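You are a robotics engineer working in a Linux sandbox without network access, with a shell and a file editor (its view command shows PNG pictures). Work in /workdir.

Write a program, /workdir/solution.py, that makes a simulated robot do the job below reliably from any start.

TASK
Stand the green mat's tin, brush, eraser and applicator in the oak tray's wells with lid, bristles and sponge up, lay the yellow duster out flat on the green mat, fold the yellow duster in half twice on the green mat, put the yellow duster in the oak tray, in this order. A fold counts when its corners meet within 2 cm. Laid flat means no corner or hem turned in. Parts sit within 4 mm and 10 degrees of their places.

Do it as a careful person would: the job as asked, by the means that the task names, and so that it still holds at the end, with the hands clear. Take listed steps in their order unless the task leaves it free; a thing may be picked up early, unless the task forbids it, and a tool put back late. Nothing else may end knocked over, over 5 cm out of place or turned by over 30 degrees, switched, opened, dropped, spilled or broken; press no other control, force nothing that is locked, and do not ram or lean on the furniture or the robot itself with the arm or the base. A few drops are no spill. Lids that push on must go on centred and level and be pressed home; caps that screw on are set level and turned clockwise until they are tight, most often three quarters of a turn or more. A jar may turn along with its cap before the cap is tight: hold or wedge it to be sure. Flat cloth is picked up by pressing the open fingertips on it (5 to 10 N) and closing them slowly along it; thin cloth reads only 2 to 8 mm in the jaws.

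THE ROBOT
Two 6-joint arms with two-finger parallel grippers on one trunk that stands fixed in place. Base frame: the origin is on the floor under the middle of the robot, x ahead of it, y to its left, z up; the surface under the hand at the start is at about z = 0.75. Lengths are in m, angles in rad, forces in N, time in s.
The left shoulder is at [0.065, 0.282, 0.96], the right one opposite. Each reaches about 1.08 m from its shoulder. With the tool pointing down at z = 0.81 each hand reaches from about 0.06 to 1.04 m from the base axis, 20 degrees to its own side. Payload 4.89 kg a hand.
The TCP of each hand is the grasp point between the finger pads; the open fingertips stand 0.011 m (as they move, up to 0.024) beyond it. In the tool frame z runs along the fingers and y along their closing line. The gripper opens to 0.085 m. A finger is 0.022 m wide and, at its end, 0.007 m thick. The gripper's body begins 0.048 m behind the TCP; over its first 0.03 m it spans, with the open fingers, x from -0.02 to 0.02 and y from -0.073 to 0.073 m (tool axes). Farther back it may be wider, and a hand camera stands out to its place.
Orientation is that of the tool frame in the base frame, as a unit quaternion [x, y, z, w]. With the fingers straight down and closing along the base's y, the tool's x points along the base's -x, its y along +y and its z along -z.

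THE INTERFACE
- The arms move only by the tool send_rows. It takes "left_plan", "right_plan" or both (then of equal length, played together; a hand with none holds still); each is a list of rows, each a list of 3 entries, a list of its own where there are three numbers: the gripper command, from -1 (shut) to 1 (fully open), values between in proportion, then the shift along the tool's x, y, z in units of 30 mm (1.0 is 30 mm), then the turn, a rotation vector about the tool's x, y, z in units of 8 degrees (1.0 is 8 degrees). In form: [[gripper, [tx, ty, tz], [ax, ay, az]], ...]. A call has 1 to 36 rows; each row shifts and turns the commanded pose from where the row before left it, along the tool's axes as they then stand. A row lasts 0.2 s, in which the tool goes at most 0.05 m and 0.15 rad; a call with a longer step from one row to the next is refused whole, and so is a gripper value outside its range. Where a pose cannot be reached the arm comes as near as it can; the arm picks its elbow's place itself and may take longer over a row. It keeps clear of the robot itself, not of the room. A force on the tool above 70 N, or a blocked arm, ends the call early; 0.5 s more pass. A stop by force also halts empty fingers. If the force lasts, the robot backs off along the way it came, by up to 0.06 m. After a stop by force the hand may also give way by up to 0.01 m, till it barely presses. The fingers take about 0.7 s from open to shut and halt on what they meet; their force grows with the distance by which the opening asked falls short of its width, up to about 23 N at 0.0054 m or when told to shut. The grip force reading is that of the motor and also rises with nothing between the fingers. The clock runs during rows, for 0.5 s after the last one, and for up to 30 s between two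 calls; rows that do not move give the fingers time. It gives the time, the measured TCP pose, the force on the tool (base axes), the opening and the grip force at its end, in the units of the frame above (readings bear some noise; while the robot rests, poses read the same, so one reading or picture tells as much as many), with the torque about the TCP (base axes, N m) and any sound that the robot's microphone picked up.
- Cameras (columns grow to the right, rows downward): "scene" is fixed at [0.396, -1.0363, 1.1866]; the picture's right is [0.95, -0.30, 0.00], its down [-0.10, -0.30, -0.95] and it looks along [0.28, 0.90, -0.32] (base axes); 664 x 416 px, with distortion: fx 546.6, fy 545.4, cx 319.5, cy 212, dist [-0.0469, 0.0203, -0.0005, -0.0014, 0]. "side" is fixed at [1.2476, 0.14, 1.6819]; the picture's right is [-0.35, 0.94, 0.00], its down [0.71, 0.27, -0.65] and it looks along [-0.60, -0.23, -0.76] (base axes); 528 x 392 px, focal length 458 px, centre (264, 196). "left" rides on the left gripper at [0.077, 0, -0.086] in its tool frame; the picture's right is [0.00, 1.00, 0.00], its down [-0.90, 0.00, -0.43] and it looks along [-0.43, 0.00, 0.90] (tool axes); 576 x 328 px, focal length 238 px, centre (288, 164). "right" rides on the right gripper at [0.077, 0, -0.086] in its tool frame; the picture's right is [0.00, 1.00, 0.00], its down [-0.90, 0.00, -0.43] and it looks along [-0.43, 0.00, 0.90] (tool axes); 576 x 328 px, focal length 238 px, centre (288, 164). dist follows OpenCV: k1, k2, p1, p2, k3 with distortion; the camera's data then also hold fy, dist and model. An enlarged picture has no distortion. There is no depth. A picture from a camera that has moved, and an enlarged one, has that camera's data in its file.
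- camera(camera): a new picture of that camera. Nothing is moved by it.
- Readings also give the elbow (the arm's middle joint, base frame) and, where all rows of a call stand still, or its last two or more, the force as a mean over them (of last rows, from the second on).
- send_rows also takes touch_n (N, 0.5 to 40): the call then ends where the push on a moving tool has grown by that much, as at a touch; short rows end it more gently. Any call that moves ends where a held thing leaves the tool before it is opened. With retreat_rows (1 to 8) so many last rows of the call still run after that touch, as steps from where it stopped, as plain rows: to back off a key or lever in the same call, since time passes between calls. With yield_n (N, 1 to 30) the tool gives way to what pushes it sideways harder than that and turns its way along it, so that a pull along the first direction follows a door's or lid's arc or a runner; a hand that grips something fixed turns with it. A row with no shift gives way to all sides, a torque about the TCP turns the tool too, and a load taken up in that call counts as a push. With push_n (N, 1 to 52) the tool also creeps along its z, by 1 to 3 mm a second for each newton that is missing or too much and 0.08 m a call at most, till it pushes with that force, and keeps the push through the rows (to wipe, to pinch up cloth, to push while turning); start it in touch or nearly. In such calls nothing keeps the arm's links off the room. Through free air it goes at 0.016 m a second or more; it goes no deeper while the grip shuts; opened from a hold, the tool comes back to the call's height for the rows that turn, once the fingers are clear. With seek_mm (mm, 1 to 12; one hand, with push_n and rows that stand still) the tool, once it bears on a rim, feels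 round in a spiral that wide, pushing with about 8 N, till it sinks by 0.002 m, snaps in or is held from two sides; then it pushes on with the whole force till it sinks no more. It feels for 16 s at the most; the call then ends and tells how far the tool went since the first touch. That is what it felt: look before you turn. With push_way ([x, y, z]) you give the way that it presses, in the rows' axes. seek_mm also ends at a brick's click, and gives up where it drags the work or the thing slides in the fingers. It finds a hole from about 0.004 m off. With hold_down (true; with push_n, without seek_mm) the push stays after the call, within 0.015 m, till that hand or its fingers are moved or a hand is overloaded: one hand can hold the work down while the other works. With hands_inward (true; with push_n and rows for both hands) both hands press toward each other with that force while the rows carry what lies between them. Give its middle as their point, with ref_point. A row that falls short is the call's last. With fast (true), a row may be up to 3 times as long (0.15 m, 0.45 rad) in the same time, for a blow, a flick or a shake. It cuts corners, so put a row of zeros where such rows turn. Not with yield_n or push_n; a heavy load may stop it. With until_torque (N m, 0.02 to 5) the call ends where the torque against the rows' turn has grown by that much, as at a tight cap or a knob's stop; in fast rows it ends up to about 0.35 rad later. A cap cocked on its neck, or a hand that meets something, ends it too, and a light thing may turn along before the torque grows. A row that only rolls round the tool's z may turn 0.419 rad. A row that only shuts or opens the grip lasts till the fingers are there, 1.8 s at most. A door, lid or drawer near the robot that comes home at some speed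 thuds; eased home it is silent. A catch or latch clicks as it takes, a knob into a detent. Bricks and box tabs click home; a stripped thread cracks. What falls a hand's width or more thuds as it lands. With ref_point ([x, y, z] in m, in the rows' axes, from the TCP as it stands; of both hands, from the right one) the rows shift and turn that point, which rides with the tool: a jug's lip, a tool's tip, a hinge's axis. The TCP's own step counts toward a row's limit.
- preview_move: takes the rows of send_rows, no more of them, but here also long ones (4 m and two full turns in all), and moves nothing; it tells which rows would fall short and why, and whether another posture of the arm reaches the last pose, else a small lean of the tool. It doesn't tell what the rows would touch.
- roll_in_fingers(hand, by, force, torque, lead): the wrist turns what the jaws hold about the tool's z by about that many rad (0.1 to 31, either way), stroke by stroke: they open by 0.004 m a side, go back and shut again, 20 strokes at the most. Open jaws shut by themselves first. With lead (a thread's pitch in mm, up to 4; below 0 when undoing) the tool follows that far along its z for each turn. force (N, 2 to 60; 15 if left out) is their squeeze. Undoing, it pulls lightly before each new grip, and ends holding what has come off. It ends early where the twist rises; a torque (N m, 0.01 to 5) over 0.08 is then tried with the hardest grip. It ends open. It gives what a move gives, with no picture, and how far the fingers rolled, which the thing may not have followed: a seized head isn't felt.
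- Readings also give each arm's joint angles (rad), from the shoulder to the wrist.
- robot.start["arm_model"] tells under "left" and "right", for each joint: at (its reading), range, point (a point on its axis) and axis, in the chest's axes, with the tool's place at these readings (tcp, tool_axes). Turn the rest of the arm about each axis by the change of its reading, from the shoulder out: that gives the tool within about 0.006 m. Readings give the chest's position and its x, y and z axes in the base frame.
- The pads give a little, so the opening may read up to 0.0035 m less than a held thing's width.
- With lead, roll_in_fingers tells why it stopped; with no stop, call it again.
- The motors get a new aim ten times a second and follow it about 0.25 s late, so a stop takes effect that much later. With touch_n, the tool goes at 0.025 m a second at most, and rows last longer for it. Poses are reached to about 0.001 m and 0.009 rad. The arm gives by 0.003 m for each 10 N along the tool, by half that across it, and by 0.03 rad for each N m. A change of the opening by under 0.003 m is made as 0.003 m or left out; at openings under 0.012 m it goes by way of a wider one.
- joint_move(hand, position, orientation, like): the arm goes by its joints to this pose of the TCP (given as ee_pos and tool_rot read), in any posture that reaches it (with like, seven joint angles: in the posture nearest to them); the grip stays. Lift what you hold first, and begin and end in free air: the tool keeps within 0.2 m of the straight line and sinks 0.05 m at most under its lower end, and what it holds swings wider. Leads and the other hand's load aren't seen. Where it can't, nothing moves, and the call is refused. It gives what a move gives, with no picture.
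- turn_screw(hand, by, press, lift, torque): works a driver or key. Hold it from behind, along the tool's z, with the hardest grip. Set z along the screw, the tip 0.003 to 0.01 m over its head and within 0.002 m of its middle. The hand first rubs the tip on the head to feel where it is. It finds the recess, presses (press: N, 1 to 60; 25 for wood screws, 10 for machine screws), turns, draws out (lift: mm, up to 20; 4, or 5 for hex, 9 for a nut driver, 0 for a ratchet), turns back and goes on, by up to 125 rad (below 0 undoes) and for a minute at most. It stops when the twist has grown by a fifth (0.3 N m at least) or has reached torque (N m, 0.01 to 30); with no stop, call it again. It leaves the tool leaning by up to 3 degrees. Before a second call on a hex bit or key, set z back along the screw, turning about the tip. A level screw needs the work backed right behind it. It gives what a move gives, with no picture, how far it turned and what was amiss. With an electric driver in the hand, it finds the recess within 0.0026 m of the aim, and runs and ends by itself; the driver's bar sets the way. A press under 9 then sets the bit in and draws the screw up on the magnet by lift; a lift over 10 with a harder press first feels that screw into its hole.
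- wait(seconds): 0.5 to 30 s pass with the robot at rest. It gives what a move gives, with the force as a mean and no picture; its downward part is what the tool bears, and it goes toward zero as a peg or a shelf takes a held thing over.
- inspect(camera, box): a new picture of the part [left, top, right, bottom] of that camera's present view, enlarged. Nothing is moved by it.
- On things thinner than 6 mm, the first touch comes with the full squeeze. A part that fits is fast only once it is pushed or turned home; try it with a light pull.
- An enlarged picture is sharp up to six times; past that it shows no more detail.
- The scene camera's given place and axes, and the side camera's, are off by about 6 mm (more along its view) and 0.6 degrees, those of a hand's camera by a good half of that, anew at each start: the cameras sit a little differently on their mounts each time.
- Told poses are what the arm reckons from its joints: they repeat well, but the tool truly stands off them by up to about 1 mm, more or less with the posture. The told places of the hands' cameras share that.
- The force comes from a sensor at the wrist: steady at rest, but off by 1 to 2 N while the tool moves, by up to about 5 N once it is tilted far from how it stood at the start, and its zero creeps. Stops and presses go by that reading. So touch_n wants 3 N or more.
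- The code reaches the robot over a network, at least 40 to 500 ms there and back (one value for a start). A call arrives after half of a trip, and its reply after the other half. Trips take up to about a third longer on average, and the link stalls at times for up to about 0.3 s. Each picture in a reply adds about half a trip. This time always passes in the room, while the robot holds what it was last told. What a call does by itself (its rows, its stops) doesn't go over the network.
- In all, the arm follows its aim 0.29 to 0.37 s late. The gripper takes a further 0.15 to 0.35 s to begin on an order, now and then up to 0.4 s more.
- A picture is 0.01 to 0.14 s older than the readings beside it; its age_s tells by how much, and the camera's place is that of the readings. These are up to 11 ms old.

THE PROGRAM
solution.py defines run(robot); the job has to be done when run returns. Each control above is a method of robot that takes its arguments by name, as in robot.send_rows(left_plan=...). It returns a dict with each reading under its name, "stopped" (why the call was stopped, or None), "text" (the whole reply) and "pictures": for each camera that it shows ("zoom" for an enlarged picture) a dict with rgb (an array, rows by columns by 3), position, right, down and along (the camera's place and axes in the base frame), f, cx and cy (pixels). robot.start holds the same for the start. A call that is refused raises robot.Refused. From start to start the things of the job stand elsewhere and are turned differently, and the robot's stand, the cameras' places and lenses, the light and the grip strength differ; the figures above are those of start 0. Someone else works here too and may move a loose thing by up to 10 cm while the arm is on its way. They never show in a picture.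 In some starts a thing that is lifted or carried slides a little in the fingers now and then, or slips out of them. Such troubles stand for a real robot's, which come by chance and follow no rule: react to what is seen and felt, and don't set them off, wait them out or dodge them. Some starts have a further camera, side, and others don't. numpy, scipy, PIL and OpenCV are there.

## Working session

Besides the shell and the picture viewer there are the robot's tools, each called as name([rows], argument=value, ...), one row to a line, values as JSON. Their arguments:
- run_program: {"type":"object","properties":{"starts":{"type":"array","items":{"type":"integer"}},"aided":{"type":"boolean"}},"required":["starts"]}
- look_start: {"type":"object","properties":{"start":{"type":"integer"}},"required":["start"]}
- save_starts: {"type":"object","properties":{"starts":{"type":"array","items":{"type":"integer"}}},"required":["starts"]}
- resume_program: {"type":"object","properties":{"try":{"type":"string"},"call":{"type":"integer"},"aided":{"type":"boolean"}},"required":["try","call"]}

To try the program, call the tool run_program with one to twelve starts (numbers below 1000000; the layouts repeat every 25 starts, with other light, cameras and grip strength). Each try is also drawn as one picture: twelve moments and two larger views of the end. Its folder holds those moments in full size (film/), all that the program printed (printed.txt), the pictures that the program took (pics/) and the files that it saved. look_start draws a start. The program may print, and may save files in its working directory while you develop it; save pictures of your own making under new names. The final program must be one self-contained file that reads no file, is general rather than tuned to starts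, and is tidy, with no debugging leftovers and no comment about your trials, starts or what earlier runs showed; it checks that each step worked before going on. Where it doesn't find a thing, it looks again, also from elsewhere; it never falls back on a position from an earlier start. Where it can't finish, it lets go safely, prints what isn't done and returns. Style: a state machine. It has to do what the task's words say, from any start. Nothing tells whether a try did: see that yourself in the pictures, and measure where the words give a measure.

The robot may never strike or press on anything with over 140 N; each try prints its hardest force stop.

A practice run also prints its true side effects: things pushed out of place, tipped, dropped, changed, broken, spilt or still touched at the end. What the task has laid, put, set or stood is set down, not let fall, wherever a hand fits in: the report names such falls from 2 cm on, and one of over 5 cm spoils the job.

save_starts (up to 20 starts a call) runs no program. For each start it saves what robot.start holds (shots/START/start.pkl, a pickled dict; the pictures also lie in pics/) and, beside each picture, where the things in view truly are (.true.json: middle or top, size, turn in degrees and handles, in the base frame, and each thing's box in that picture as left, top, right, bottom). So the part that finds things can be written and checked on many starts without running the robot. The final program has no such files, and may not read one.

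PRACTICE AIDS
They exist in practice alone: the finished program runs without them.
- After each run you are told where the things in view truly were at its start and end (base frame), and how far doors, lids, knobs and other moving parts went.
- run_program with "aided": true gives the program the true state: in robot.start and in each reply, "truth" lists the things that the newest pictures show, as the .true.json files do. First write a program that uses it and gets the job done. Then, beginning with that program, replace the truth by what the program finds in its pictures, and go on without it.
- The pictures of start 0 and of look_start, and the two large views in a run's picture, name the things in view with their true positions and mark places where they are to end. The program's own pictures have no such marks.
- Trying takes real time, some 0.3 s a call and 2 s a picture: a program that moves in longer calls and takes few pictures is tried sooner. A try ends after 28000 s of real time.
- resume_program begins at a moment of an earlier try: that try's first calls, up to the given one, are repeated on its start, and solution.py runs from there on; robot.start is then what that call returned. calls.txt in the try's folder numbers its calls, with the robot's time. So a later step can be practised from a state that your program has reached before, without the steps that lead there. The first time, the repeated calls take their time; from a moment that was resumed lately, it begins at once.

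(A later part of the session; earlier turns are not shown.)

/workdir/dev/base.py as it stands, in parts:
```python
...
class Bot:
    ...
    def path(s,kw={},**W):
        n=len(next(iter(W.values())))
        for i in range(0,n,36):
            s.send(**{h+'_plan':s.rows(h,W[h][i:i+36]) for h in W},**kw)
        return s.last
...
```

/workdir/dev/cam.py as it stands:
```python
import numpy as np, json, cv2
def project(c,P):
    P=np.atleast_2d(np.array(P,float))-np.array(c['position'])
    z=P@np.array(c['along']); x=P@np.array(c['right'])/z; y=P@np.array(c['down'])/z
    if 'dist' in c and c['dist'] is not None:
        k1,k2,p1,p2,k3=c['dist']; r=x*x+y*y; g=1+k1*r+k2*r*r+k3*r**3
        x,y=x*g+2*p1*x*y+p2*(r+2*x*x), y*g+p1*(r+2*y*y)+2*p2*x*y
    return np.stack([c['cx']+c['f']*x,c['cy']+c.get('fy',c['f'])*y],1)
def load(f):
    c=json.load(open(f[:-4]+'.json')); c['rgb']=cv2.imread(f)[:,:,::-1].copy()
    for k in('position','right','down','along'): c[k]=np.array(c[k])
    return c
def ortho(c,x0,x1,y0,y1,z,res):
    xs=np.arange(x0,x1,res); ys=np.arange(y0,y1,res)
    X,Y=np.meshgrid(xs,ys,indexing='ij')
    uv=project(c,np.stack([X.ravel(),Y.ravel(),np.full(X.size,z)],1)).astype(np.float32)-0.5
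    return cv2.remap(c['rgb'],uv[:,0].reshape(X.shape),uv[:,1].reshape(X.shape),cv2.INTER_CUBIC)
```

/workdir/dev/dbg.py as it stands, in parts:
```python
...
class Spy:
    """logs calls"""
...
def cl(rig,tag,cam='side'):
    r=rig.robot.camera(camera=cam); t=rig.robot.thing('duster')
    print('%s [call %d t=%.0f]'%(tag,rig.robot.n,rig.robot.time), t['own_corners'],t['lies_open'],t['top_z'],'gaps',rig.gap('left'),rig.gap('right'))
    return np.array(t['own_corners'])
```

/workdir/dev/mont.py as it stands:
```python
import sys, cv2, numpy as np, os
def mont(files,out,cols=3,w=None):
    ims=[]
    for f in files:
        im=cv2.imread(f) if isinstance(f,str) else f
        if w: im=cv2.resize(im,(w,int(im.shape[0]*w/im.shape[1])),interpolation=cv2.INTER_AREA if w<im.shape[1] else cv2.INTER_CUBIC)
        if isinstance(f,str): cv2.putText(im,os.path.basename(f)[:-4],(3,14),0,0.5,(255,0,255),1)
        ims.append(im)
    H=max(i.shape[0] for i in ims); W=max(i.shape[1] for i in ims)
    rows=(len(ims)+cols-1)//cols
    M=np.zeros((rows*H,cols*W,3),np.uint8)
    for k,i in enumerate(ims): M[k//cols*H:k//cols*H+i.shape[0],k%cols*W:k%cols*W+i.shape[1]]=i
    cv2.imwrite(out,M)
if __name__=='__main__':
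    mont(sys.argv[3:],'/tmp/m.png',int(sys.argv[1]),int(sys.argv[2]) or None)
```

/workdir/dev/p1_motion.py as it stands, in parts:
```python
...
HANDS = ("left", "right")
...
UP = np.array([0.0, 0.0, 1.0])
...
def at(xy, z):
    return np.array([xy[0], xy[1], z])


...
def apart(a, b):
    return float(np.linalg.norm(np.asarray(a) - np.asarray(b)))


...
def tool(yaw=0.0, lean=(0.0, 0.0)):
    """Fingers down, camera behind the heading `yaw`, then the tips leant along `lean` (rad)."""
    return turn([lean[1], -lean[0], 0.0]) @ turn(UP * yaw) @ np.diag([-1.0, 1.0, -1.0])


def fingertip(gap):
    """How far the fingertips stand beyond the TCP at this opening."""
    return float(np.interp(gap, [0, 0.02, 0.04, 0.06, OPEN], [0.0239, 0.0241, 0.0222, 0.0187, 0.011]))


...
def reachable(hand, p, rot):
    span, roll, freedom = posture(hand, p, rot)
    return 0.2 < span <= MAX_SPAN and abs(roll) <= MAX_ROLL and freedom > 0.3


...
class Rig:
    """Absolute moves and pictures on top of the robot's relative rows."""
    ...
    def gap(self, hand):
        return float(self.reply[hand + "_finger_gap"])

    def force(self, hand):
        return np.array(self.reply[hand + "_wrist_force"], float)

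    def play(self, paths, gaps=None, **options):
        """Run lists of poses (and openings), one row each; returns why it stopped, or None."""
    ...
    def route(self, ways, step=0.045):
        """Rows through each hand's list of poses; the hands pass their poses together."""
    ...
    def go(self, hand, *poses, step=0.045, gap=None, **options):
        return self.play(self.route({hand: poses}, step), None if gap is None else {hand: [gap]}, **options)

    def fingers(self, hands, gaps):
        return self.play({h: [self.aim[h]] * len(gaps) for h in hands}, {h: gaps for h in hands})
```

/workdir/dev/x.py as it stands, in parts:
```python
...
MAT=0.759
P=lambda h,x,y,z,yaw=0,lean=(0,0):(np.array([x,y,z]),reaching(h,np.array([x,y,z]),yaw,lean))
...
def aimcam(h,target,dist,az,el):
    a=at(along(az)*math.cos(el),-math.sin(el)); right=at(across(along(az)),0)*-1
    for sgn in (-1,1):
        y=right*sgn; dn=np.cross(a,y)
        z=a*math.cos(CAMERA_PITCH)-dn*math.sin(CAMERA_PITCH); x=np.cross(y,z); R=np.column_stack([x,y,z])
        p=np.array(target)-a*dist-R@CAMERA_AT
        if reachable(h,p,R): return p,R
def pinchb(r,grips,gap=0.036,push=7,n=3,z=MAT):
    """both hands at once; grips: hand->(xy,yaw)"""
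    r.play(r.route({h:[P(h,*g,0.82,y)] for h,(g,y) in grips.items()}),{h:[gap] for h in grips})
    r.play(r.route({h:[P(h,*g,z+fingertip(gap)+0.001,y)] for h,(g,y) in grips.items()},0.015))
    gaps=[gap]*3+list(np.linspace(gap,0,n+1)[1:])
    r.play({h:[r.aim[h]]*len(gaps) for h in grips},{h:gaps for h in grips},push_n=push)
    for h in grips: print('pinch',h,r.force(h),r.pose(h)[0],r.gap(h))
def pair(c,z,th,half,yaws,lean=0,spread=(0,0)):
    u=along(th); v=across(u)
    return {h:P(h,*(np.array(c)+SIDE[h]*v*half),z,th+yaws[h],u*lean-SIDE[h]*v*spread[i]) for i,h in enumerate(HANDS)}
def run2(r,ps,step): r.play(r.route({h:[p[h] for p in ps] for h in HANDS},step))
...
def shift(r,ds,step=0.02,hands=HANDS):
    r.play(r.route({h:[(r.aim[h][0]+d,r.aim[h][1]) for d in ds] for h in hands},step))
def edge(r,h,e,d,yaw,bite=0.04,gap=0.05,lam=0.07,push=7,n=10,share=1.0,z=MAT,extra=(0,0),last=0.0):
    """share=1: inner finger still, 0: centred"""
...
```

resume_program(try="030_start0", call=133, aided=true)

```text
start 0: the program ran to its end; ended at 315 s after 55 calls; force stops 0; side effects: none; picture: runs/031_start0/film.png
truly, at the start (base frame, m): red dubbin tin middle [0.521, 0.118, 0.773], turned 77.0 degrees; goat-hair buffing brush middle [0.54, 0.037, 0.779], turned -4.0 degrees; sponge-tipped applicator middle [0.542, -0.092, 0.794], turned -90.0 degrees; suede eraser middle [0.527, -0.018, 0.781], turned 10.0 degrees; yellow duster middle [0.605, 0.263, 0.768], its own corners [[0.503, 0.282, 0.759], [0.525, 0.203, 0.759], [0.692, 0.275, 0.751], [0.612, 0.379, 0.751]], 28% lying open; green mat top [0.7, -0.31, 0.759], turned 180.0 degrees; oak tray top [0.808, 0.025, 0.765], turned 180.0 degrees; green mat middle [0.7, -0.19, 0.754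], turned -90.0 degrees; steel applicator holder middle [0.542, -0.092, 0.766], turned -90.0 degrees; canvas white lid middle [0.8, 0.31, 0.764], turned -105.0 degrees; canvas white tin middle [0.8, 0.31, 0.758], turned -105.0 degrees; oak valet tray middle [0.762, 0.025, 0.774], turned -90.0 degrees; black polish lid middle [0.81, 0.21, 0.764], turned -80.0 degrees; black polish dauber middle [0.812, 0.43, 0.764], turned 10.0 degrees; black polish tin middle [0.81, 0.21, 0.758], turned -80.0 degrees; white-bristled dauber middle [0.813, 0.49, 0.764], turned 5.0 degrees
truly, at the end (base frame, m): red dubbin tin middle [0.521, 0.118, 0.773], turned 77.0 degrees; goat-hair buffing brush middle [0.54, 0.037, 0.779], turned -4.0 degrees; sponge-tipped applicator middle [0.542, -0.092, 0.794], turned -90.0 degrees; suede eraser middle [0.527, -0.018, 0.781], turned 10.0 degrees; yellow duster middle [0.607, -0.375, 0.762], its own corners [[0.671, -0.447, 0.76], [0.645, -0.431, 0.762], [0.668, -0.45, 0.776], [0.672, -0.444, 0.76]], 26% lying open; green mat top [0.7, -0.31, 0.759], turned 180.0 degrees; oak tray top [0.808, 0.025, 0.765], turned 180.0 degrees; green mat middle [0.7, -0.19, 0.754], turned -90.0 degrees; beige rag middle [0.642, -0.669, 0.767], its own corners [[0.653, -0.675, 0.753], [0.725, -0.716, 0.753], [0.574, -0.772, 0.757], [0.57, -0.629, 0.753]], 38% lying open; black-bristled shoe brush middle [0.781, -0.631, 0.768], turned -108.0 degrees; steel applicator holder middle [0.542, -0.092, 0.766], turned -90.0 degrees; canvas white lid middle [0.8, 0.31, 0.764], turned -105.0 degrees; black polish lid middle [0.81, 0.21, 0.764], turned -80.0 degrees; black polish tin middle [0.81, 0.21, 0.758], turned -80.0 degrees; oak valet tray middle [0.762, 0.025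, 0.774], turned -90.0 degrees; black polish dauber middle [0.812, 0.43, 0.764], turned 10.0 degrees
start [call 1 t=228] [[0.672, -0.445, 0.764], [0.654, -0.433, 0.763], [0.659, -0.415, 0.794], [0.671, -0.443, 0.763]] 0.26 0.794 gaps 0.0852 0.0196
waited [call 3 t=244] [[0.672, -0.445, 0.764], [0.654, -0.433, 0.763], [0.659, -0.415, 0.794], [0.671, -0.443, 0.763]] 0.26 0.794 gaps 0.0852 0.0196
v [call 5 t=246] [[0.672, -0.445, 0.764], [0.654, -0.433, 0.763], [0.659, -0.415, 0.794], [0.671, -0.443, 0.763]] 0.26 0.794 gaps 0.0852 0.0196
[ 0.5  0.2 -0.3]
[0.2 0.  4. ] [ 0.6116 -0.4277  0.7855]
pressed [call 9 t=253] [[0.672, -0.445, 0.764], [0.654, -0.433, 0.763], [0.662, -0.418, 0.793], [0.671, -0.444, 0.763]] 0.26 0.793 gaps 0.0852 0.0
after [call 11 t=255] [[0.672, -0.445, 0.764], [0.654, -0.433, 0.763], [0.66, -0.415, 0.795], [0.671, -0.443, 0.763]] 0.26 0.795 gaps 0.0852 0.0
[1.  0.4 0.3]
[ 0.  -0.3  4.4] [ 0.6569 -0.429   0.7861]
pressed [call 15 t=261] [[0.67, -0.449, 0.761], [0.644, -0.432, 0.76], [0.669, -0.45, 0.77], [0.671, -0.444, 0.759]] 0.25 0.774 gaps 0.0852 0.0
after2 [call 17 t=263] [[0.671, -0.447, 0.76], [0.644, -0.431, 0.762], [0.667, -0.45, 0.776], [0.672, -0.444, 0.76]] 0.25 0.776 gaps 0.0852 0.0
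0.0 3 [0.1 0.4 3.4] [-0.09  0.1   0.01] tip z 0.7617
0.0 7 [-1.3  0.   6.9] [-0.21  0.03 -0.01] tip z 0.7612
0.0 14 [-2.1 -2.8 12.8] [-0.36  0.02 -0.03] tip z 0.7600
0.06 3 [-1.5 -0.5  4. ] [ 0.06 -0.13  0.04] tip z 0.7610
0.06 7 [-3.2  0.2 10.5] [ 0.19 -0.1   0.04] tip z 0.7606
0.06 14 [-2.3  1.8 12.4] [ 0.16 -0.08  0.04] tip z 0.7603
0.08 3 [ 0.2 -0.4  1.2] [0.08 0.07 0.03] tip z 0.7620
0.08 7 [-0.5  0.7  6.3] [0.18 0.12 0.05] tip z 0.7615
0.08 14 [-1.9  3.1 13.3] [0.39 0.05 0.07] tip z 0.7607
0.1 3 [-0.7 -0.9  4.6] [0.14 0.02 0.04] tip z 0.7626
0.1 7 [-0.6  0.5  7.6] [0.2  0.06 0.03] tip z 0.7623
0.1 14 [-4.1  4.5 15.6] [0.54 0.2  0.02] tip z 0.7609
0.12 3 [-0.3  0.   3.7] [0.07 0.1  0.01] tip z 0.7631
0.12 7 [-0.5  1.5  8.3] [0.26 0.11 0.02] tip z 0.7627
0.12 14 [-3.1  5.5 10.6] [0.36 0.14 0.04] tip z 0.7614
0.14 3 [-1.6 -0.4  3.9] [ 0.08 -0.13  0.07] tip z 0.7637
0.14 7 [-2.7  0.6  7.4] [ 0.19 -0.08  0.09] tip z 0.7634
0.14 14 [-6.   4.3 15.4] [ 0.51 -0.07  0.13] tip z 0.7625
after3 [call 55 t=315] [[0.671, -0.447, 0.76], [0.645, -0.431, 0.762], [0.668, -0.45, 0.776], [0.672, -0.444, 0.76]] 0.26 0.776 gaps 0.0852 0.05
```

```bash
cd /workdir; python3 dev/mont.py 2 576 $(ls runs/031_start0/pics/*right.png | tail -4)
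```

```text
(no output)
```

View /tmp/m.png

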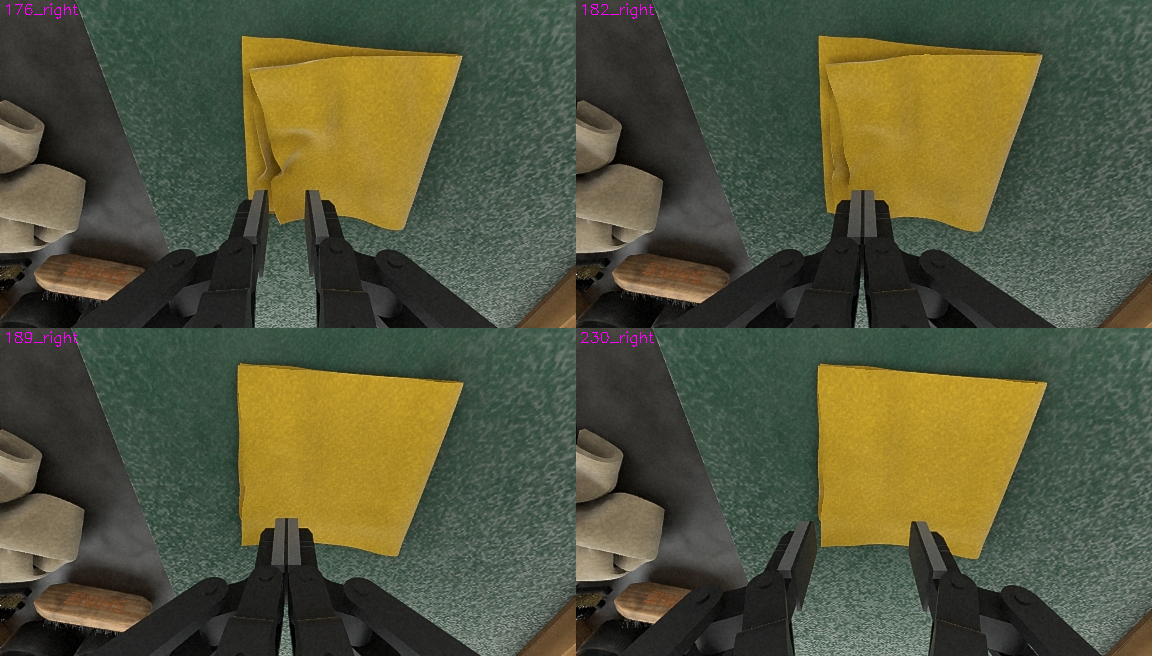

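```bash
cd /workdir
cat >> dev/x.py <<'E'
def press(r,spots,gap=0.06,push=5,z=MAT,come=(0,0)):
    """spots: hand->(xy,yaw)"""
    zt=z+fingertip(gap); come=np.array(come)
    r.play(r.route({h:[P(h,*(np.array(g)-come),zt+0.05,y)] for h,(g,y) in spots.items()}),{h:[gap] for h in spots})
    r.play(r.route({h:[P(h,*(np.array(g)-come),zt+0.014,y),P(h,*g,zt+0.006,y),P(h,*g,zt+0.002,y)] for h,(g,y) in spots.items()},0.012))
    r.play({h:[r.aim[h]]*4 for h in spots},push_n=push)
    shift(r,[[0,0,0.05]],0.02,list(spots))
def spread(C): return round(max(apart(a,b) for a in C for b in C),3)
def fold2(r,h,x,yl,yr,land=0.052,lean=0.7,zend=0.774,opening=0.02,lam=0.04,push=4,out=([0,-0.04,0.015],[0,-0.05,0.08]),peak=0.95):
    edge(r,h,(x,yl),(0,-1),0,bite=0.04,gap=0.05,lam=lam,push=push,n=5)
    p,R=r.aim[h]; y0=p[1]; y1=yr+land
    def pose(y,z,lean):
        R=tool(0,(0,lean)); return (np.array([x,y,z])-R[:,2]*0.024,R)
    ym=(y0+y1)/2; rad=(y0-y1)/2
    way=[pose(ym+rad*math.cos(a),0.766+peak*rad*math.sin(a),-lam+(lean+lam)*a/math.pi) for a in np.linspace(0,math.pi,13)[1:]]
    r.go(h,*way[:11],pose(y1,zend,lean),step=0.03); cl(r,'down')
    r.fingers([h],[opening]); cl(r,'open')
    shift(r,out,0.02,[h])
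def carry(r,h,e,lam=0.025,push=7,bite=0.04):
    edge(r,h,e,(0,-1),0,bite=bite,gap=bite+0.01,lam=lam,push=push,n=5); cl(r,'pinched')
    def pose(x,y,z,lean,yaw):
        R=tool(yaw,(lean,0)); return (np.array([x,y,z])-R[:,2]*0.024,R)
    r.go(h,pose(e[0],e[1]-0.05,0.82,0,0),pose(e[0],e[1]-0.10,0.95,0,0),step=0.03); C=cl(r,'up','scene'); print(spread(C))
    Y=math.pi/2
    r.go(h,pose(0.89,0.025,0.95,0.3,Y),step=0.03); cl(r,'over','scene')
    r.go(h,pose(0.89,0.025,0.89,0.3,Y),pose(0.85,0.025,0.85,0.3,Y),pose(0.78,0.025,0.785,0.3,Y),pose(0.765,0.025,0.773,0.3,Y),step=0.02); cl(r,'down')
    r.fingers([h],[0.03])
    shift(r,[[-0.015,0,0.05],[-0.015,0,0.12]],0.02,[h])
    r.go(h,P(h,0.78,0.0,0.88,0.0,(0.1,0))); C=cl(r,'end','right'); print(spread(C))
E
cat > solution.py <<'E'
import sys
sys.path.insert(0,'/workdir/dev')
from x import *
def run(robot):
    robot=Spy(robot); r=Rig(robot); h='right'
    C=cl(r,'start')
    xn=np.sort(C[:,0])[:2].mean(); xf=np.sort(C[:,0])[2:].mean(); yl=np.sort(C[:,1])[2:].mean(); yr=np.sort(C[:,1])[:2].mean()
    press(r,{'left':((xn+0.004,yl-0.043),0),'right':((xn+0.004,yr+0.043),0)},come=(-0.012,0))
    C=cl(r,'pressed')
    xn=np.sort(C[:,0])[:2].mean(); xm=(xn+xf)/2; ym=(yl+yr)/2; half=(yl-yr)/2-0.012
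    Y={'left':-math.pi/2,'right':-math.pi/2}
    pinchb(r,{'left':((xm,ym+half),Y['left']),'right':((xm,ym-half),Y['right'])},gap=0.04)
    run2(r,[pair((xm,ym),0.85,0,half,Y),pair((xm+0.04,ym),0.95,0,half,Y)],0.03)
    run2(r,[pair((x,ym),z,0,half,Y,l) for x,z,l in [(.73,.925,.1),(.68,.90,.2),(.56,.81,.5),(.525,.793,.7)]],0.02)
    r.fingers(HANDS,[0.02]); run2(r,[pair((.48,ym),.805,0,half,Y,.7),pair((.47,ym),.88,0,half,Y,.7)],0.02)
    r.play(r.route({'left':[P('left',0.50,0.25,1.0)],'right':[P('right',0.60,-0.3,0.95,0)]}))
    C=cl(r,'strip','right')
    yl=np.sort(C[:,1])[2:].max(); yr=np.sort(C[:,1])[:2].mean()
    fold2(r,h,C[:,0].mean()-0.065,yl,yr)
    def view(tag):
        r.go(h,(r.aim[h][0]*[1,1,0]+[0,0,0.87],r.aim[h][1]),P(h,0.60,-0.41,0.86,0,(0.1,0))); C=cl(r,tag,'right'); print(spread(C)); return C
    C=view('folded')
    press(r,{h:((C[:,0].max()-0.04,yr+0.012),math.pi/2)},come=(0,-0.035)); C=view('pressed')
    carry(r,h,(C[:,0].mean()-0.07,(yl+yr)/2))
E
```

```text
(no output)
```

resume_program(try="026_start0", call=111, aided=true)

```text
start 0: the program ran to its end; ended at 267 s after 49 calls; force stops 0; side effects: none; picture: runs/032_start0/film.png
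truly, at the start (base frame, m): red dubbin tin middle [0.521, 0.118, 0.773], turned 77.0 degrees; goat-hair buffing brush middle [0.54, 0.037, 0.779], turned -4.0 degrees; sponge-tipped applicator middle [0.542, -0.092, 0.794], turned -90.0 degrees; suede eraser middle [0.527, -0.018, 0.781], turned 10.0 degrees; yellow duster middle [0.605, 0.263, 0.768], its own corners [[0.503, 0.282, 0.759], [0.525, 0.203, 0.759], [0.692, 0.275, 0.751], [0.612, 0.379, 0.751]], 28% lying open; green mat top [0.7, -0.31, 0.759], turned 180.0 degrees; oak tray top [0.808, 0.025, 0.765], turned 180.0 degrees; green mat middle [0.7, -0.19, 0.754], turned -90.0 degrees; steel applicator holder middle [0.542, -0.092, 0.766], turned -90.0 degrees; canvas white lid middle [0.8, 0.31, 0.764], turned -105.0 degrees; canvas white tin middle [0.8, 0.31, 0.758], turned -105.0 degrees; oak valet tray middle [0.762, 0.025, 0.774], turned -90.0 degrees; black polish lid middle [0.81, 0.21, 0.764], turned -80.0 degrees; black polish dauber middle [0.812, 0.43, 0.764], turned 10.0 degrees; black polish tin middle [0.81, 0.21, 0.758], turned -80.0 degrees; white-bristled dauber middle [0.813, 0.49, 0.764], turned 5.0 degrees
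truly, at the end (base frame, m): red dubbin tin middle [0.521, 0.118, 0.773], turned 77.0 degrees; goat-hair buffing brush middle [0.54, 0.037, 0.779], turned -4.0 degrees; sponge-tipped applicator middle [0.542, -0.092, 0.794], turned -90.0 degrees; suede eraser middle [0.527, -0.018, 0.781], turned 10.0 degrees; yellow duster middle [0.805, 0.024, 0.775], its own corners [[0.869, 0.069, 0.766], [0.863, 0.08, 0.766], [0.859, 0.089, 0.766], [0.848, 0.08, 0.765]], 21% lying open; green mat top [0.7, -0.31, 0.759], turned 180.0 degrees; oak tray top [0.808, 0.025, 0.765], turned 180.0 degrees; oak valet tray middle [0.762, 0.025, 0.774], turned -90.0 degrees; green mat middle [0.7, -0.19, 0.754], turned -90.0 degrees; black polish lid middle [0.81, 0.21, 0.764], turned -80.0 degrees; black polish tin middle [0.81, 0.21, 0.758], turned -80.0 degrees; steel applicator holder middle [0.542, -0.092, 0.766], turned -90.0 degrees; brown polish lid middle [0.9, 0.27, 0.764], turned -60.0 degrees; brown polish tin middle [0.9, 0.27, 0.758], turned -60.0 degrees; canvas white lid middle [0.8, 0.31, 0.764], turned -105.0 degrees; canvas white tin middle [0.8, 0.31, 0.758], turned -105.0 degrees
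start [call 1 t=180] [[0.809, -0.44, 0.76], [0.807, -0.155, 0.77], [0.528, -0.147, 0.774], [0.515, -0.434, 0.76]] 0.96 0.774 gaps 0.0848 0.0852
pressed [call 6 t=188] [[0.803, -0.442, 0.76], [0.804, -0.155, 0.769], [0.514, -0.154, 0.769], [0.507, -0.421, 0.76]] 0.95 0.782 gaps 0.06 0.0604
pinch left [-0.2  0.2  7.8] [ 0.6598 -0.1636  0.7841] 0.0024
pinch right [ 2.  -0.5  5.1] [ 0.6599 -0.4249  0.7844] 0.0036
strip [call 15 t=212] [[0.651, -0.45, 0.76], [0.671, -0.157, 0.772], [0.672, -0.148, 0.76], [0.664, -0.438, 0.768]] 0.52 0.777 gaps 0.0204 0.02
   torque [0.15, 0.02, 0.06] [-0.8 -1.1  3.9] 0.7808
    [0.2 2.9 3.9]
edge right [ 0.5993 -0.188   0.7862] 0.004 0.004
down [call 22 t=224] [[0.653, -0.45, 0.76], [0.663, -0.374, 0.792], [0.662, -0.368, 0.767], [0.664, -0.438, 0.769]] 0.27 0.803 gaps 0.0204 0.004
open [call 24 t=225] [[0.653, -0.45, 0.76], [0.668, -0.424, 0.778], [0.665, -0.379, 0.783], [0.664, -0.438, 0.769]] 0.27 0.793 gaps 0.0204 0.02
folded [call 27 t=230] [[0.653, -0.45, 0.76], [0.671, -0.428, 0.767], [0.667, -0.423, 0.776], [0.665, -0.439, 0.767]] 0.27 0.78 gaps 0.0204 0.02
0.034
pressed [call 33 t=241] [[0.654, -0.454, 0.76], [0.673, -0.435, 0.764], [0.666, -0.443, 0.769], [0.666, -0.441, 0.762]] 0.26 0.781 gaps 0.0204 0.06
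0.027
   torque [-0.16, 0.08, 0.0] [-1.   0.1  8. ] 0.7808
    [-0.9  3.8  7.5]
edge right [ 0.5949 -0.3352  0.7874] 0.006 0.0032
pinched [call 39 t=250] [[0.657, -0.456, 0.76], [0.674, -0.437, 0.764], [0.668, -0.44, 0.77], [0.667, -0.441, 0.762]] 0.22 0.79 gaps 0.0204 0.0032
up [call 41 t=252] [[0.639, -0.37, 0.81], [0.655, -0.376, 0.839], [0.663, -0.402, 0.842], [0.66, -0.356, 0.819]] 0.08 0.973 gaps 0.0204 0.0032
0.052
over [call 43 t=256] [[0.874, 0.052, 0.804], [0.873, 0.067, 0.83], [0.889, 0.081, 0.834], [0.854, 0.063, 0.808]] 0.08 0.969 gaps 0.0204 0.0032
down [call 45 t=260] [[0.874, 0.07, 0.766], [0.87, 0.072, 0.766], [0.868, 0.078, 0.767], [0.854, 0.08, 0.766]] 0.19 0.811 gaps 0.0204 0.0032
end [call 49 t=267] [[0.869, 0.069, 0.766], [0.863, 0.08, 0.766], [0.859, 0.089, 0.766], [0.848, 0.08, 0.765]] 0.21 0.802 gaps 0.0204 0.0292
0.024
```

```bash
cd /workdir; python3 dev/mont.py 3 520 $(ls runs/032_start0/pics/*.png | tail -12)
```

```text
(no output)
```

View /tmp/m.png

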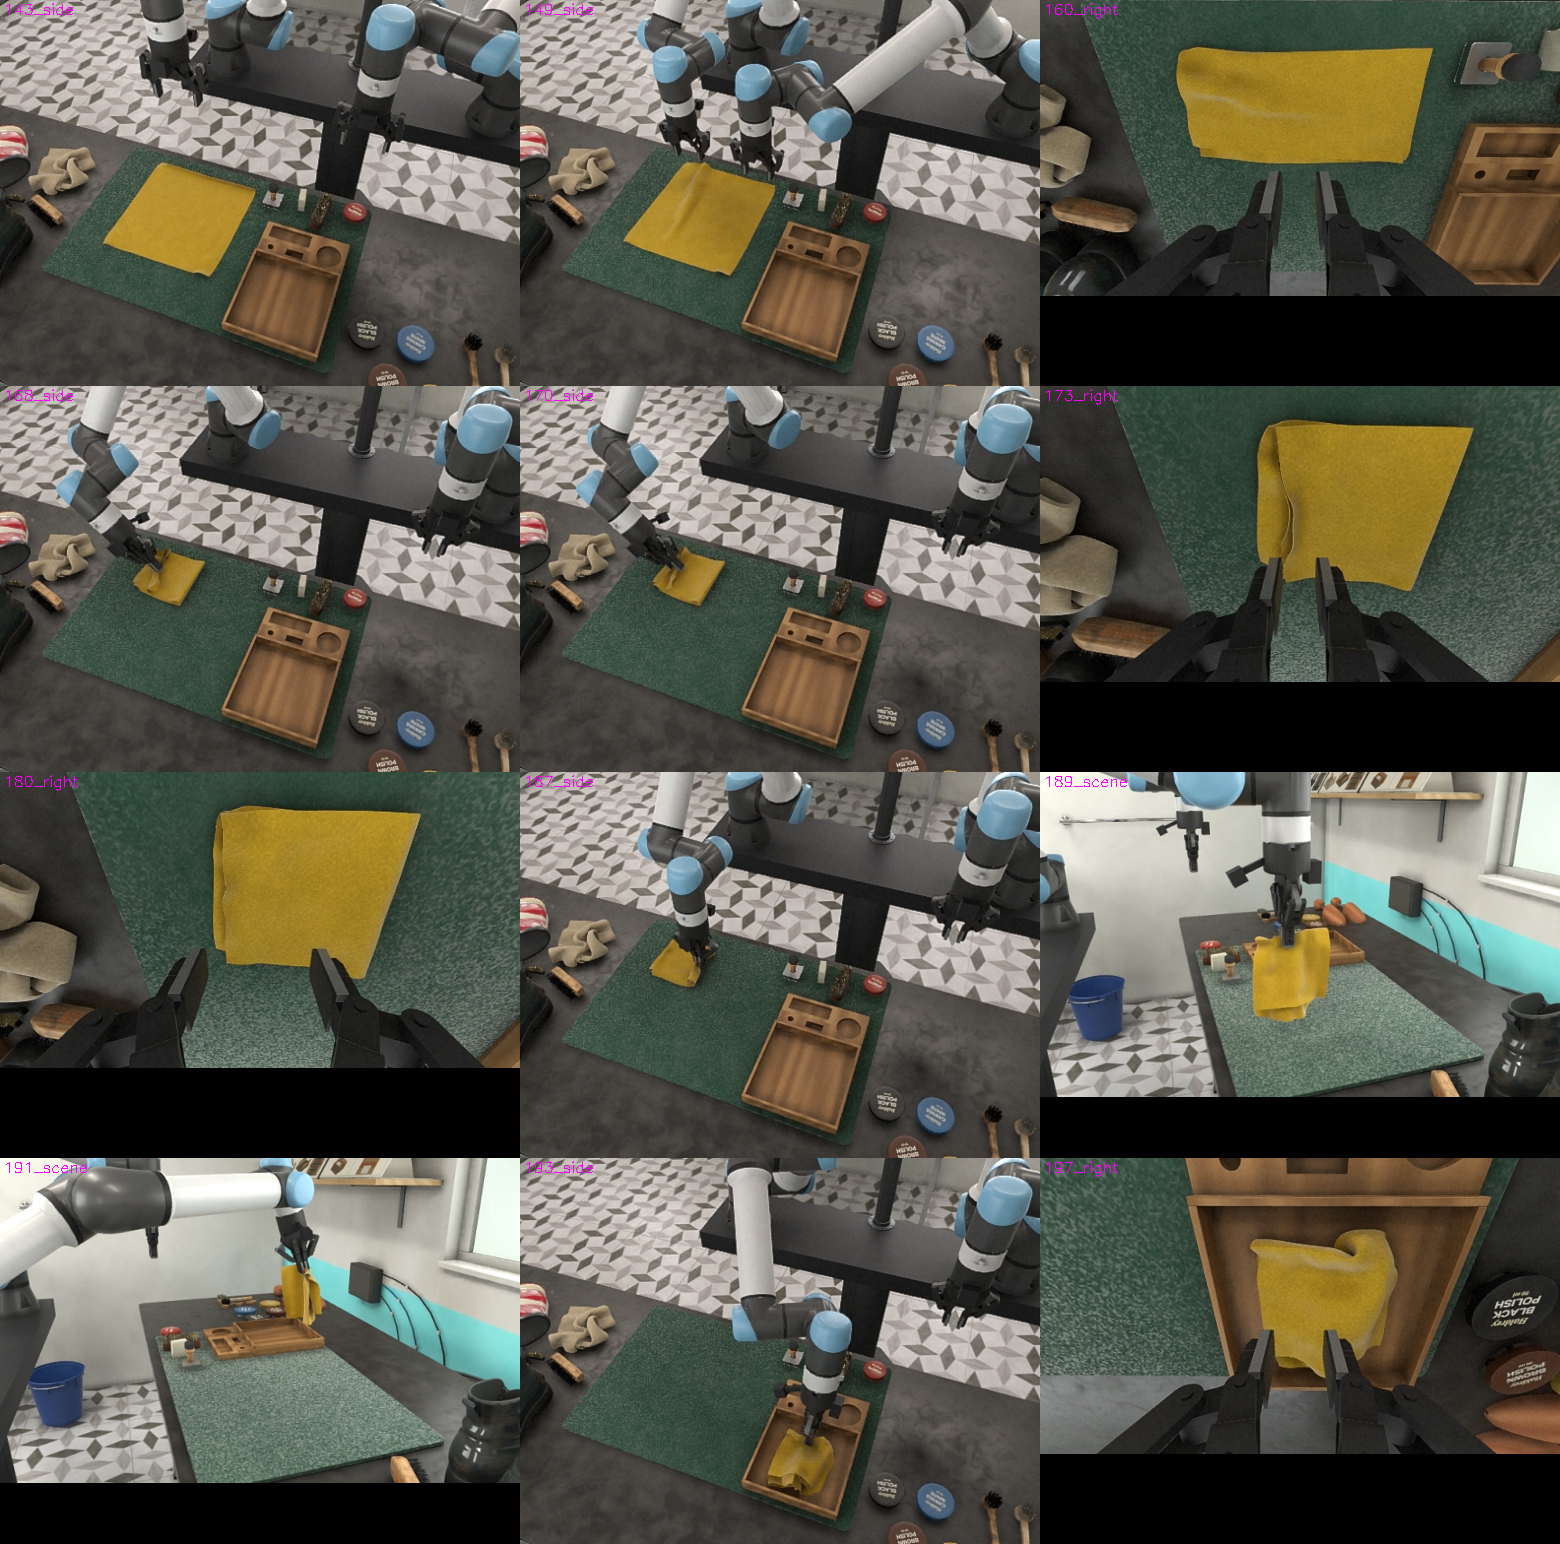

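```bash
cd /workdir
cat > solution.py <<'E'
import sys
sys.path.insert(0,'/workdir/dev')
from x import *
def run(robot):
    robot=Spy(robot); r=Rig(robot); h='right'
    C=cl(r,'start','right')
    for az in (-0.3,-0.5,-0.7):
        V=aimcam('left',(0.595,-0.32,0.77),0.26,az,0.45)
        if V: break
    print(az,V)
    r.go('left',P('left',0.45,0.0,1.0),V)
    def z():
        robot.inspect(camera='left',box=[228,125,348,195])
    e=np.array([0.595,-0.295]); d=np.array([0,-1.]); lam=0.025; gap=0.05; bite=0.04; push=7
    R=tool(math.pi,d*lam) if reachable(h,at(e,.8),tool(math.pi,d*lam)) else tool(0,d*lam)
    p=at(e+d*(bite-gap/2),MAT+0.004)-R[:,2]*fingertip(gap)
    r.go(h,(p+[0,0,0.04],R),gap=gap); z(); r.go(h,(p,R),step=0.015)
    r.play({h:[r.aim[h]]*3},push_n=push); z(); g0=gap
    for g in (0.035,0.025,0.013,0):
        p,R=r.aim[h]
        r.play({h:[(p+at(d,0)*(g0-g)/2+UP*(fingertip(g)-fingertip(g0)),R)]*3},{h:[g]*3},push_n=push); g0=g; z(); print(g,r.force(h),r.reply[h+'_torque'],r.gap(h),r.pose(h)[0])
    shift(r,[[0,0,0.01]],0.005,[h]); z(); shift(r,[[0,-0.005,0.02]],0.005,[h]); z();  cl(r,'up','left')
E
```

```text
(no output)
```

resume_program(try="032_start0", call=144, aided=true)

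```text
start 0: the program ran to its end; ended at 260 s after 20 calls; force stops 0; side effects: polishing cloth is still touched; picture: runs/033_start0/film.png
truly, at the start (base frame, m): red dubbin tin middle [0.521, 0.118, 0.773], turned 77.0 degrees; goat-hair buffing brush middle [0.54, 0.037, 0.779], turned -4.0 degrees; sponge-tipped applicator middle [0.542, -0.092, 0.794], turned -90.0 degrees; suede eraser middle [0.527, -0.018, 0.781], turned 10.0 degrees; yellow duster middle [0.605, 0.263, 0.768], its own corners [[0.503, 0.282, 0.759], [0.525, 0.203, 0.759], [0.692, 0.275, 0.751], [0.612, 0.379, 0.751]], 28% lying open; green mat top [0.7, -0.31, 0.759], turned 180.0 degrees; oak tray top [0.808, 0.025, 0.765], turned 180.0 degrees; green mat middle [0.7, -0.19, 0.754], turned -90.0 degrees; steel applicator holder middle [0.542, -0.092, 0.766], turned -90.0 degrees; canvas white lid middle [0.8, 0.31, 0.764], turned -105.0 degrees; canvas white tin middle [0.8, 0.31, 0.758], turned -105.0 degrees; oak valet tray middle [0.762, 0.025, 0.774], turned -90.0 degrees; black polish lid middle [0.81, 0.21, 0.764], turned -80.0 degrees; black polish dauber middle [0.812, 0.43, 0.764], turned 10.0 degrees; black polish tin middle [0.81, 0.21, 0.758], turned -80.0 degrees; white-bristled dauber middle [0.813, 0.49, 0.764], turned 5.0 degrees
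truly, at the end (base frame, m): red dubbin tin middle [0.521, 0.118, 0.773], turned 77.0 degrees; goat-hair buffing brush middle [0.54, 0.037, 0.779], turned -4.0 degrees; sponge-tipped applicator middle [0.542, -0.092, 0.794], turned -90.0 degrees; suede eraser middle [0.527, -0.018, 0.781], turned 10.0 degrees; yellow duster middle [0.605, -0.382, 0.772], its own corners [[0.661, -0.459, 0.76], [0.677, -0.434, 0.766], [0.674, -0.436, 0.771], [0.671, -0.444, 0.764]], 23% lying open; green mat top [0.7, -0.31, 0.759], turned 180.0 degrees; oak tray top [0.808, 0.025, 0.765], turned 180.0 degrees; green mat middle [0.7, -0.19, 0.754], turned -90.0 degrees; steel applicator holder middle [0.542, -0.092, 0.766], turned -90.0 degrees; beige rag middle [0.642, -0.669, 0.767], its own corners [[0.653, -0.675, 0.753], [0.725, -0.716, 0.753], [0.574, -0.772, 0.757], [0.57, -0.629, 0.753]], 38% lying open; black-bristled shoe brush middle [0.781, -0.631, 0.768], turned -108.0 degrees; oak valet tray middle [0.762, 0.025, 0.774], turned -90.0 degrees
start [call 1 t=241] [[0.654, -0.454, 0.76], [0.673, -0.435, 0.764], [0.666, -0.443, 0.769], [0.666, -0.441, 0.762]] 0.26 0.781 gaps 0.0204 0.06
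-0.3 (array([ 0.48012506, -0.28446502,  0.86415801]), array([[-0.7453622 ,  0.29552021,  0.59758095],
       [ 0.23056755,  0.95533649, -0.18485345],
       [-0.62551882,  0.        , -0.78020908]]))
0.035 [ 0.6 -0.2  0.1] [0.06, 0.07, 0.02] 0.0348 [ 0.5946 -0.317   0.7866]
0.025 [-1.1 -0.3  9.4] [-0.08, 0.1, 0.0] 0.0228 [ 0.5952 -0.3225  0.7844]
0.013 [0.1 2.8 5.5] [-0.07, 0.12, 0.01] 0.0112 [ 0.5953 -0.3277  0.785 ]
0 [0.7 4.7 7.2] [0.2, 0.09, 0.01] 0.0068 [ 0.5955 -0.3334  0.7853]
up [call 20 t=259] [[0.661, -0.459, 0.76], [0.677, -0.435, 0.766], [0.674, -0.436, 0.771], [0.671, -0.444, 0.764]] 0.23 0.816 gaps 0.0204 0.0044
```

```bash
cd /workdir; python3 dev/mont.py 3 520 $(ls runs/033_start0/pics/*.png | tail -9)
```

```text
(no output)
```

View /tmp/m.png

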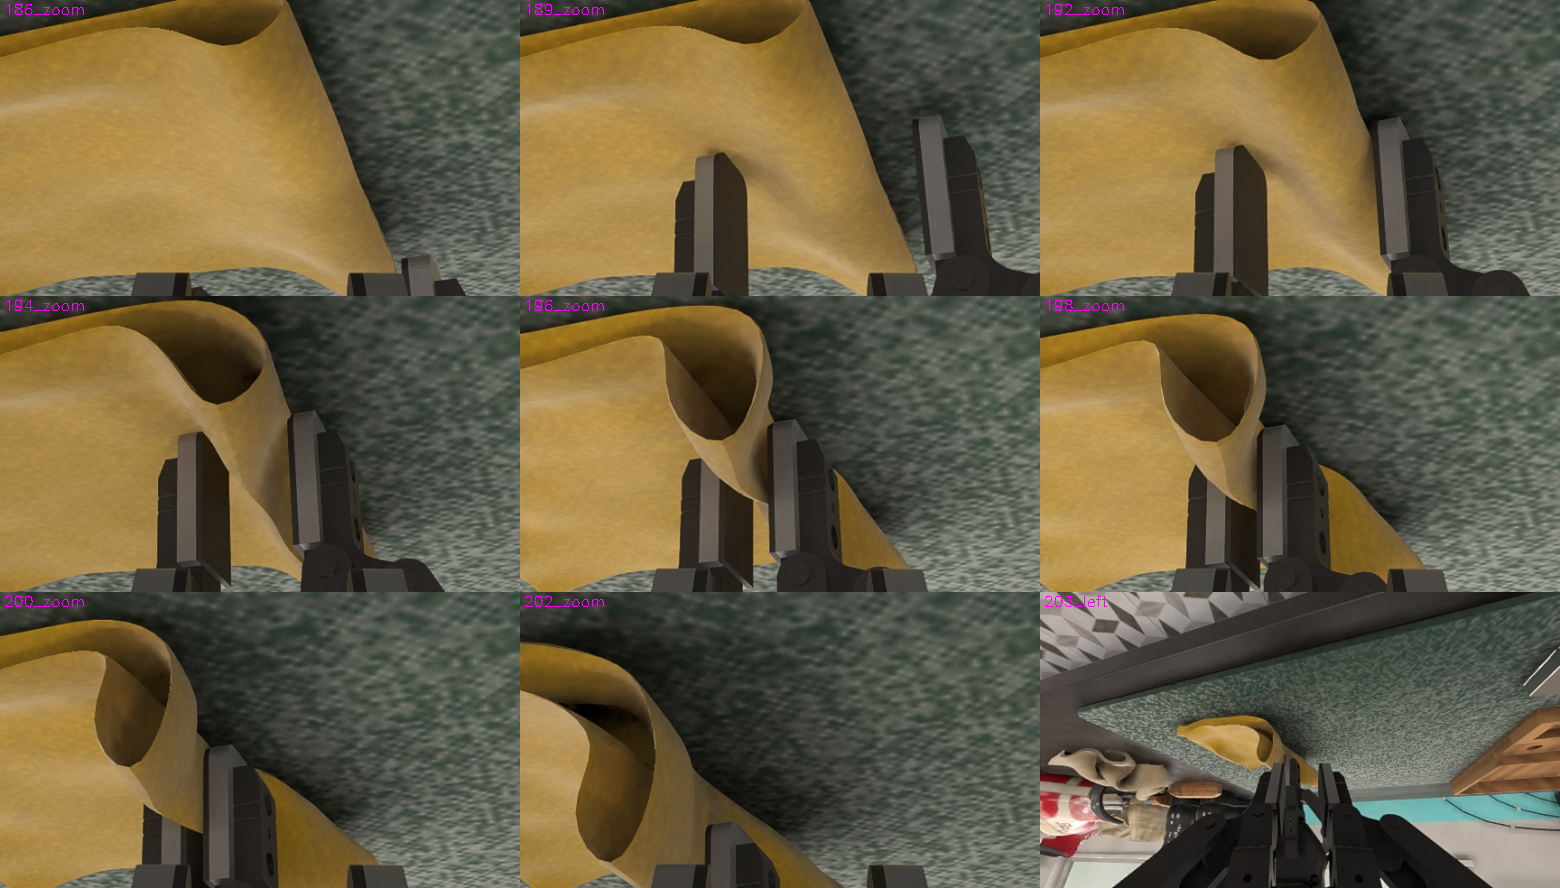

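```bash
cd /workdir; head -7 runs/032_start0/log.txt | cut -c1-520; python3 - <<'E'
import sys; sys.path.insert(0,'dev')
from cam import *
ims=[]
for f in ('143_side','149_side'):
    c=load(f'runs/032_start0/pics/{f}.png'); ims.append(ortho(c,0.45,0.86,-0.5,-0.1,0.76,0.0008))
cv2.imwrite('/tmp/m.png',np.hstack(ims)[:,:,::-1])
E
```

```text
1 camera {'camera': 'side'} real=0.5 stopped=None taken=
2 send_rows {'left_plan': 8, 'right_plan': 8} real=1.7 stopped=None time=182.7 left_ee_pos=[0.5379, -0.1936, 0.8277] left_wrist_force=[-0.1, 0.0, 0.3] left_finger_gap=0.06 left_finger_force=0.0 right_ee_pos=[0.5377, -0.3945, 0.8283] right_wrist_force=[1.2, -0.7, -0.7] right_finger_gap=0.0604 right_finger_force=0.0
3 send_rows {'left_plan': 7, 'right_plan': 7} real=3.3 stopped=None time=184.8 left_ee_pos=[0.5257, -0.194, 0.7795] left_wrist_force=[-0.4, -0.2, 0.1] left_finger_gap=0.06 left_finger_force=0.1 right_ee_pos=[0.5259, -0.3947, 0.78] right_wrist_force=[0.5, -0.7, -0.1] right_finger_gap=0.0604 right_finger_force=0.0
4 send_rows {'left_plan': 4, 'right_plan': 4, 'push_n': 5} real=4.7 stopped=None time=186.3 left_ee_pos=[0.5261, -0.1945, 0.779] left_wrist_force=[-0.9, 0.2, 5.7] left_mean force=[-1.11, -0.05, 4.48] left_finger_gap=0.06 left_finger_force=0.8 right_ee_pos=[0.526, -0.3946, 0.7791] right_wrist_force=[-0.7, -0.8, 5.0] right_mean force=[-0.68, -0.5, 4.09] right_finger_gap=0.0608 right_finger_force=1.0
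5 send_rows {'left_plan': 3, 'right_plan': 3} real=3.8 stopped=None time=187.6 left_ee_pos=[0.5265, -0.1936, 0.8266] left_wrist_force=[-0.6, -0.3, 0.0] left_finger_gap=0.06 left_finger_force=0.0 right_ee_pos=[0.5262, -0.3946, 0.8266] right_wrist_force=[0.3, -0.9, -0.2] right_finger_gap=0.0604 right_finger_force=0.1
6 camera {'camera': 'side'} real=0.9 stopped=None taken=
7 send_rows {'left_plan': 12, 'right_plan': 12} real=3.0 stopped=None time=190.9 left_ee_pos=[0.6598, -0.1636, 0.8178] left_wrist_force=[-1.1, -0.2, -0.3] left_finger_gap=0.04 left_finger_force=0.0 right_ee_pos=[0.6593, -0.4243, 0.8167] right_wrist_force=[0.3, -0.8, -0.4] right_finger_gap=0.0404 right_finger_force=0.0
```

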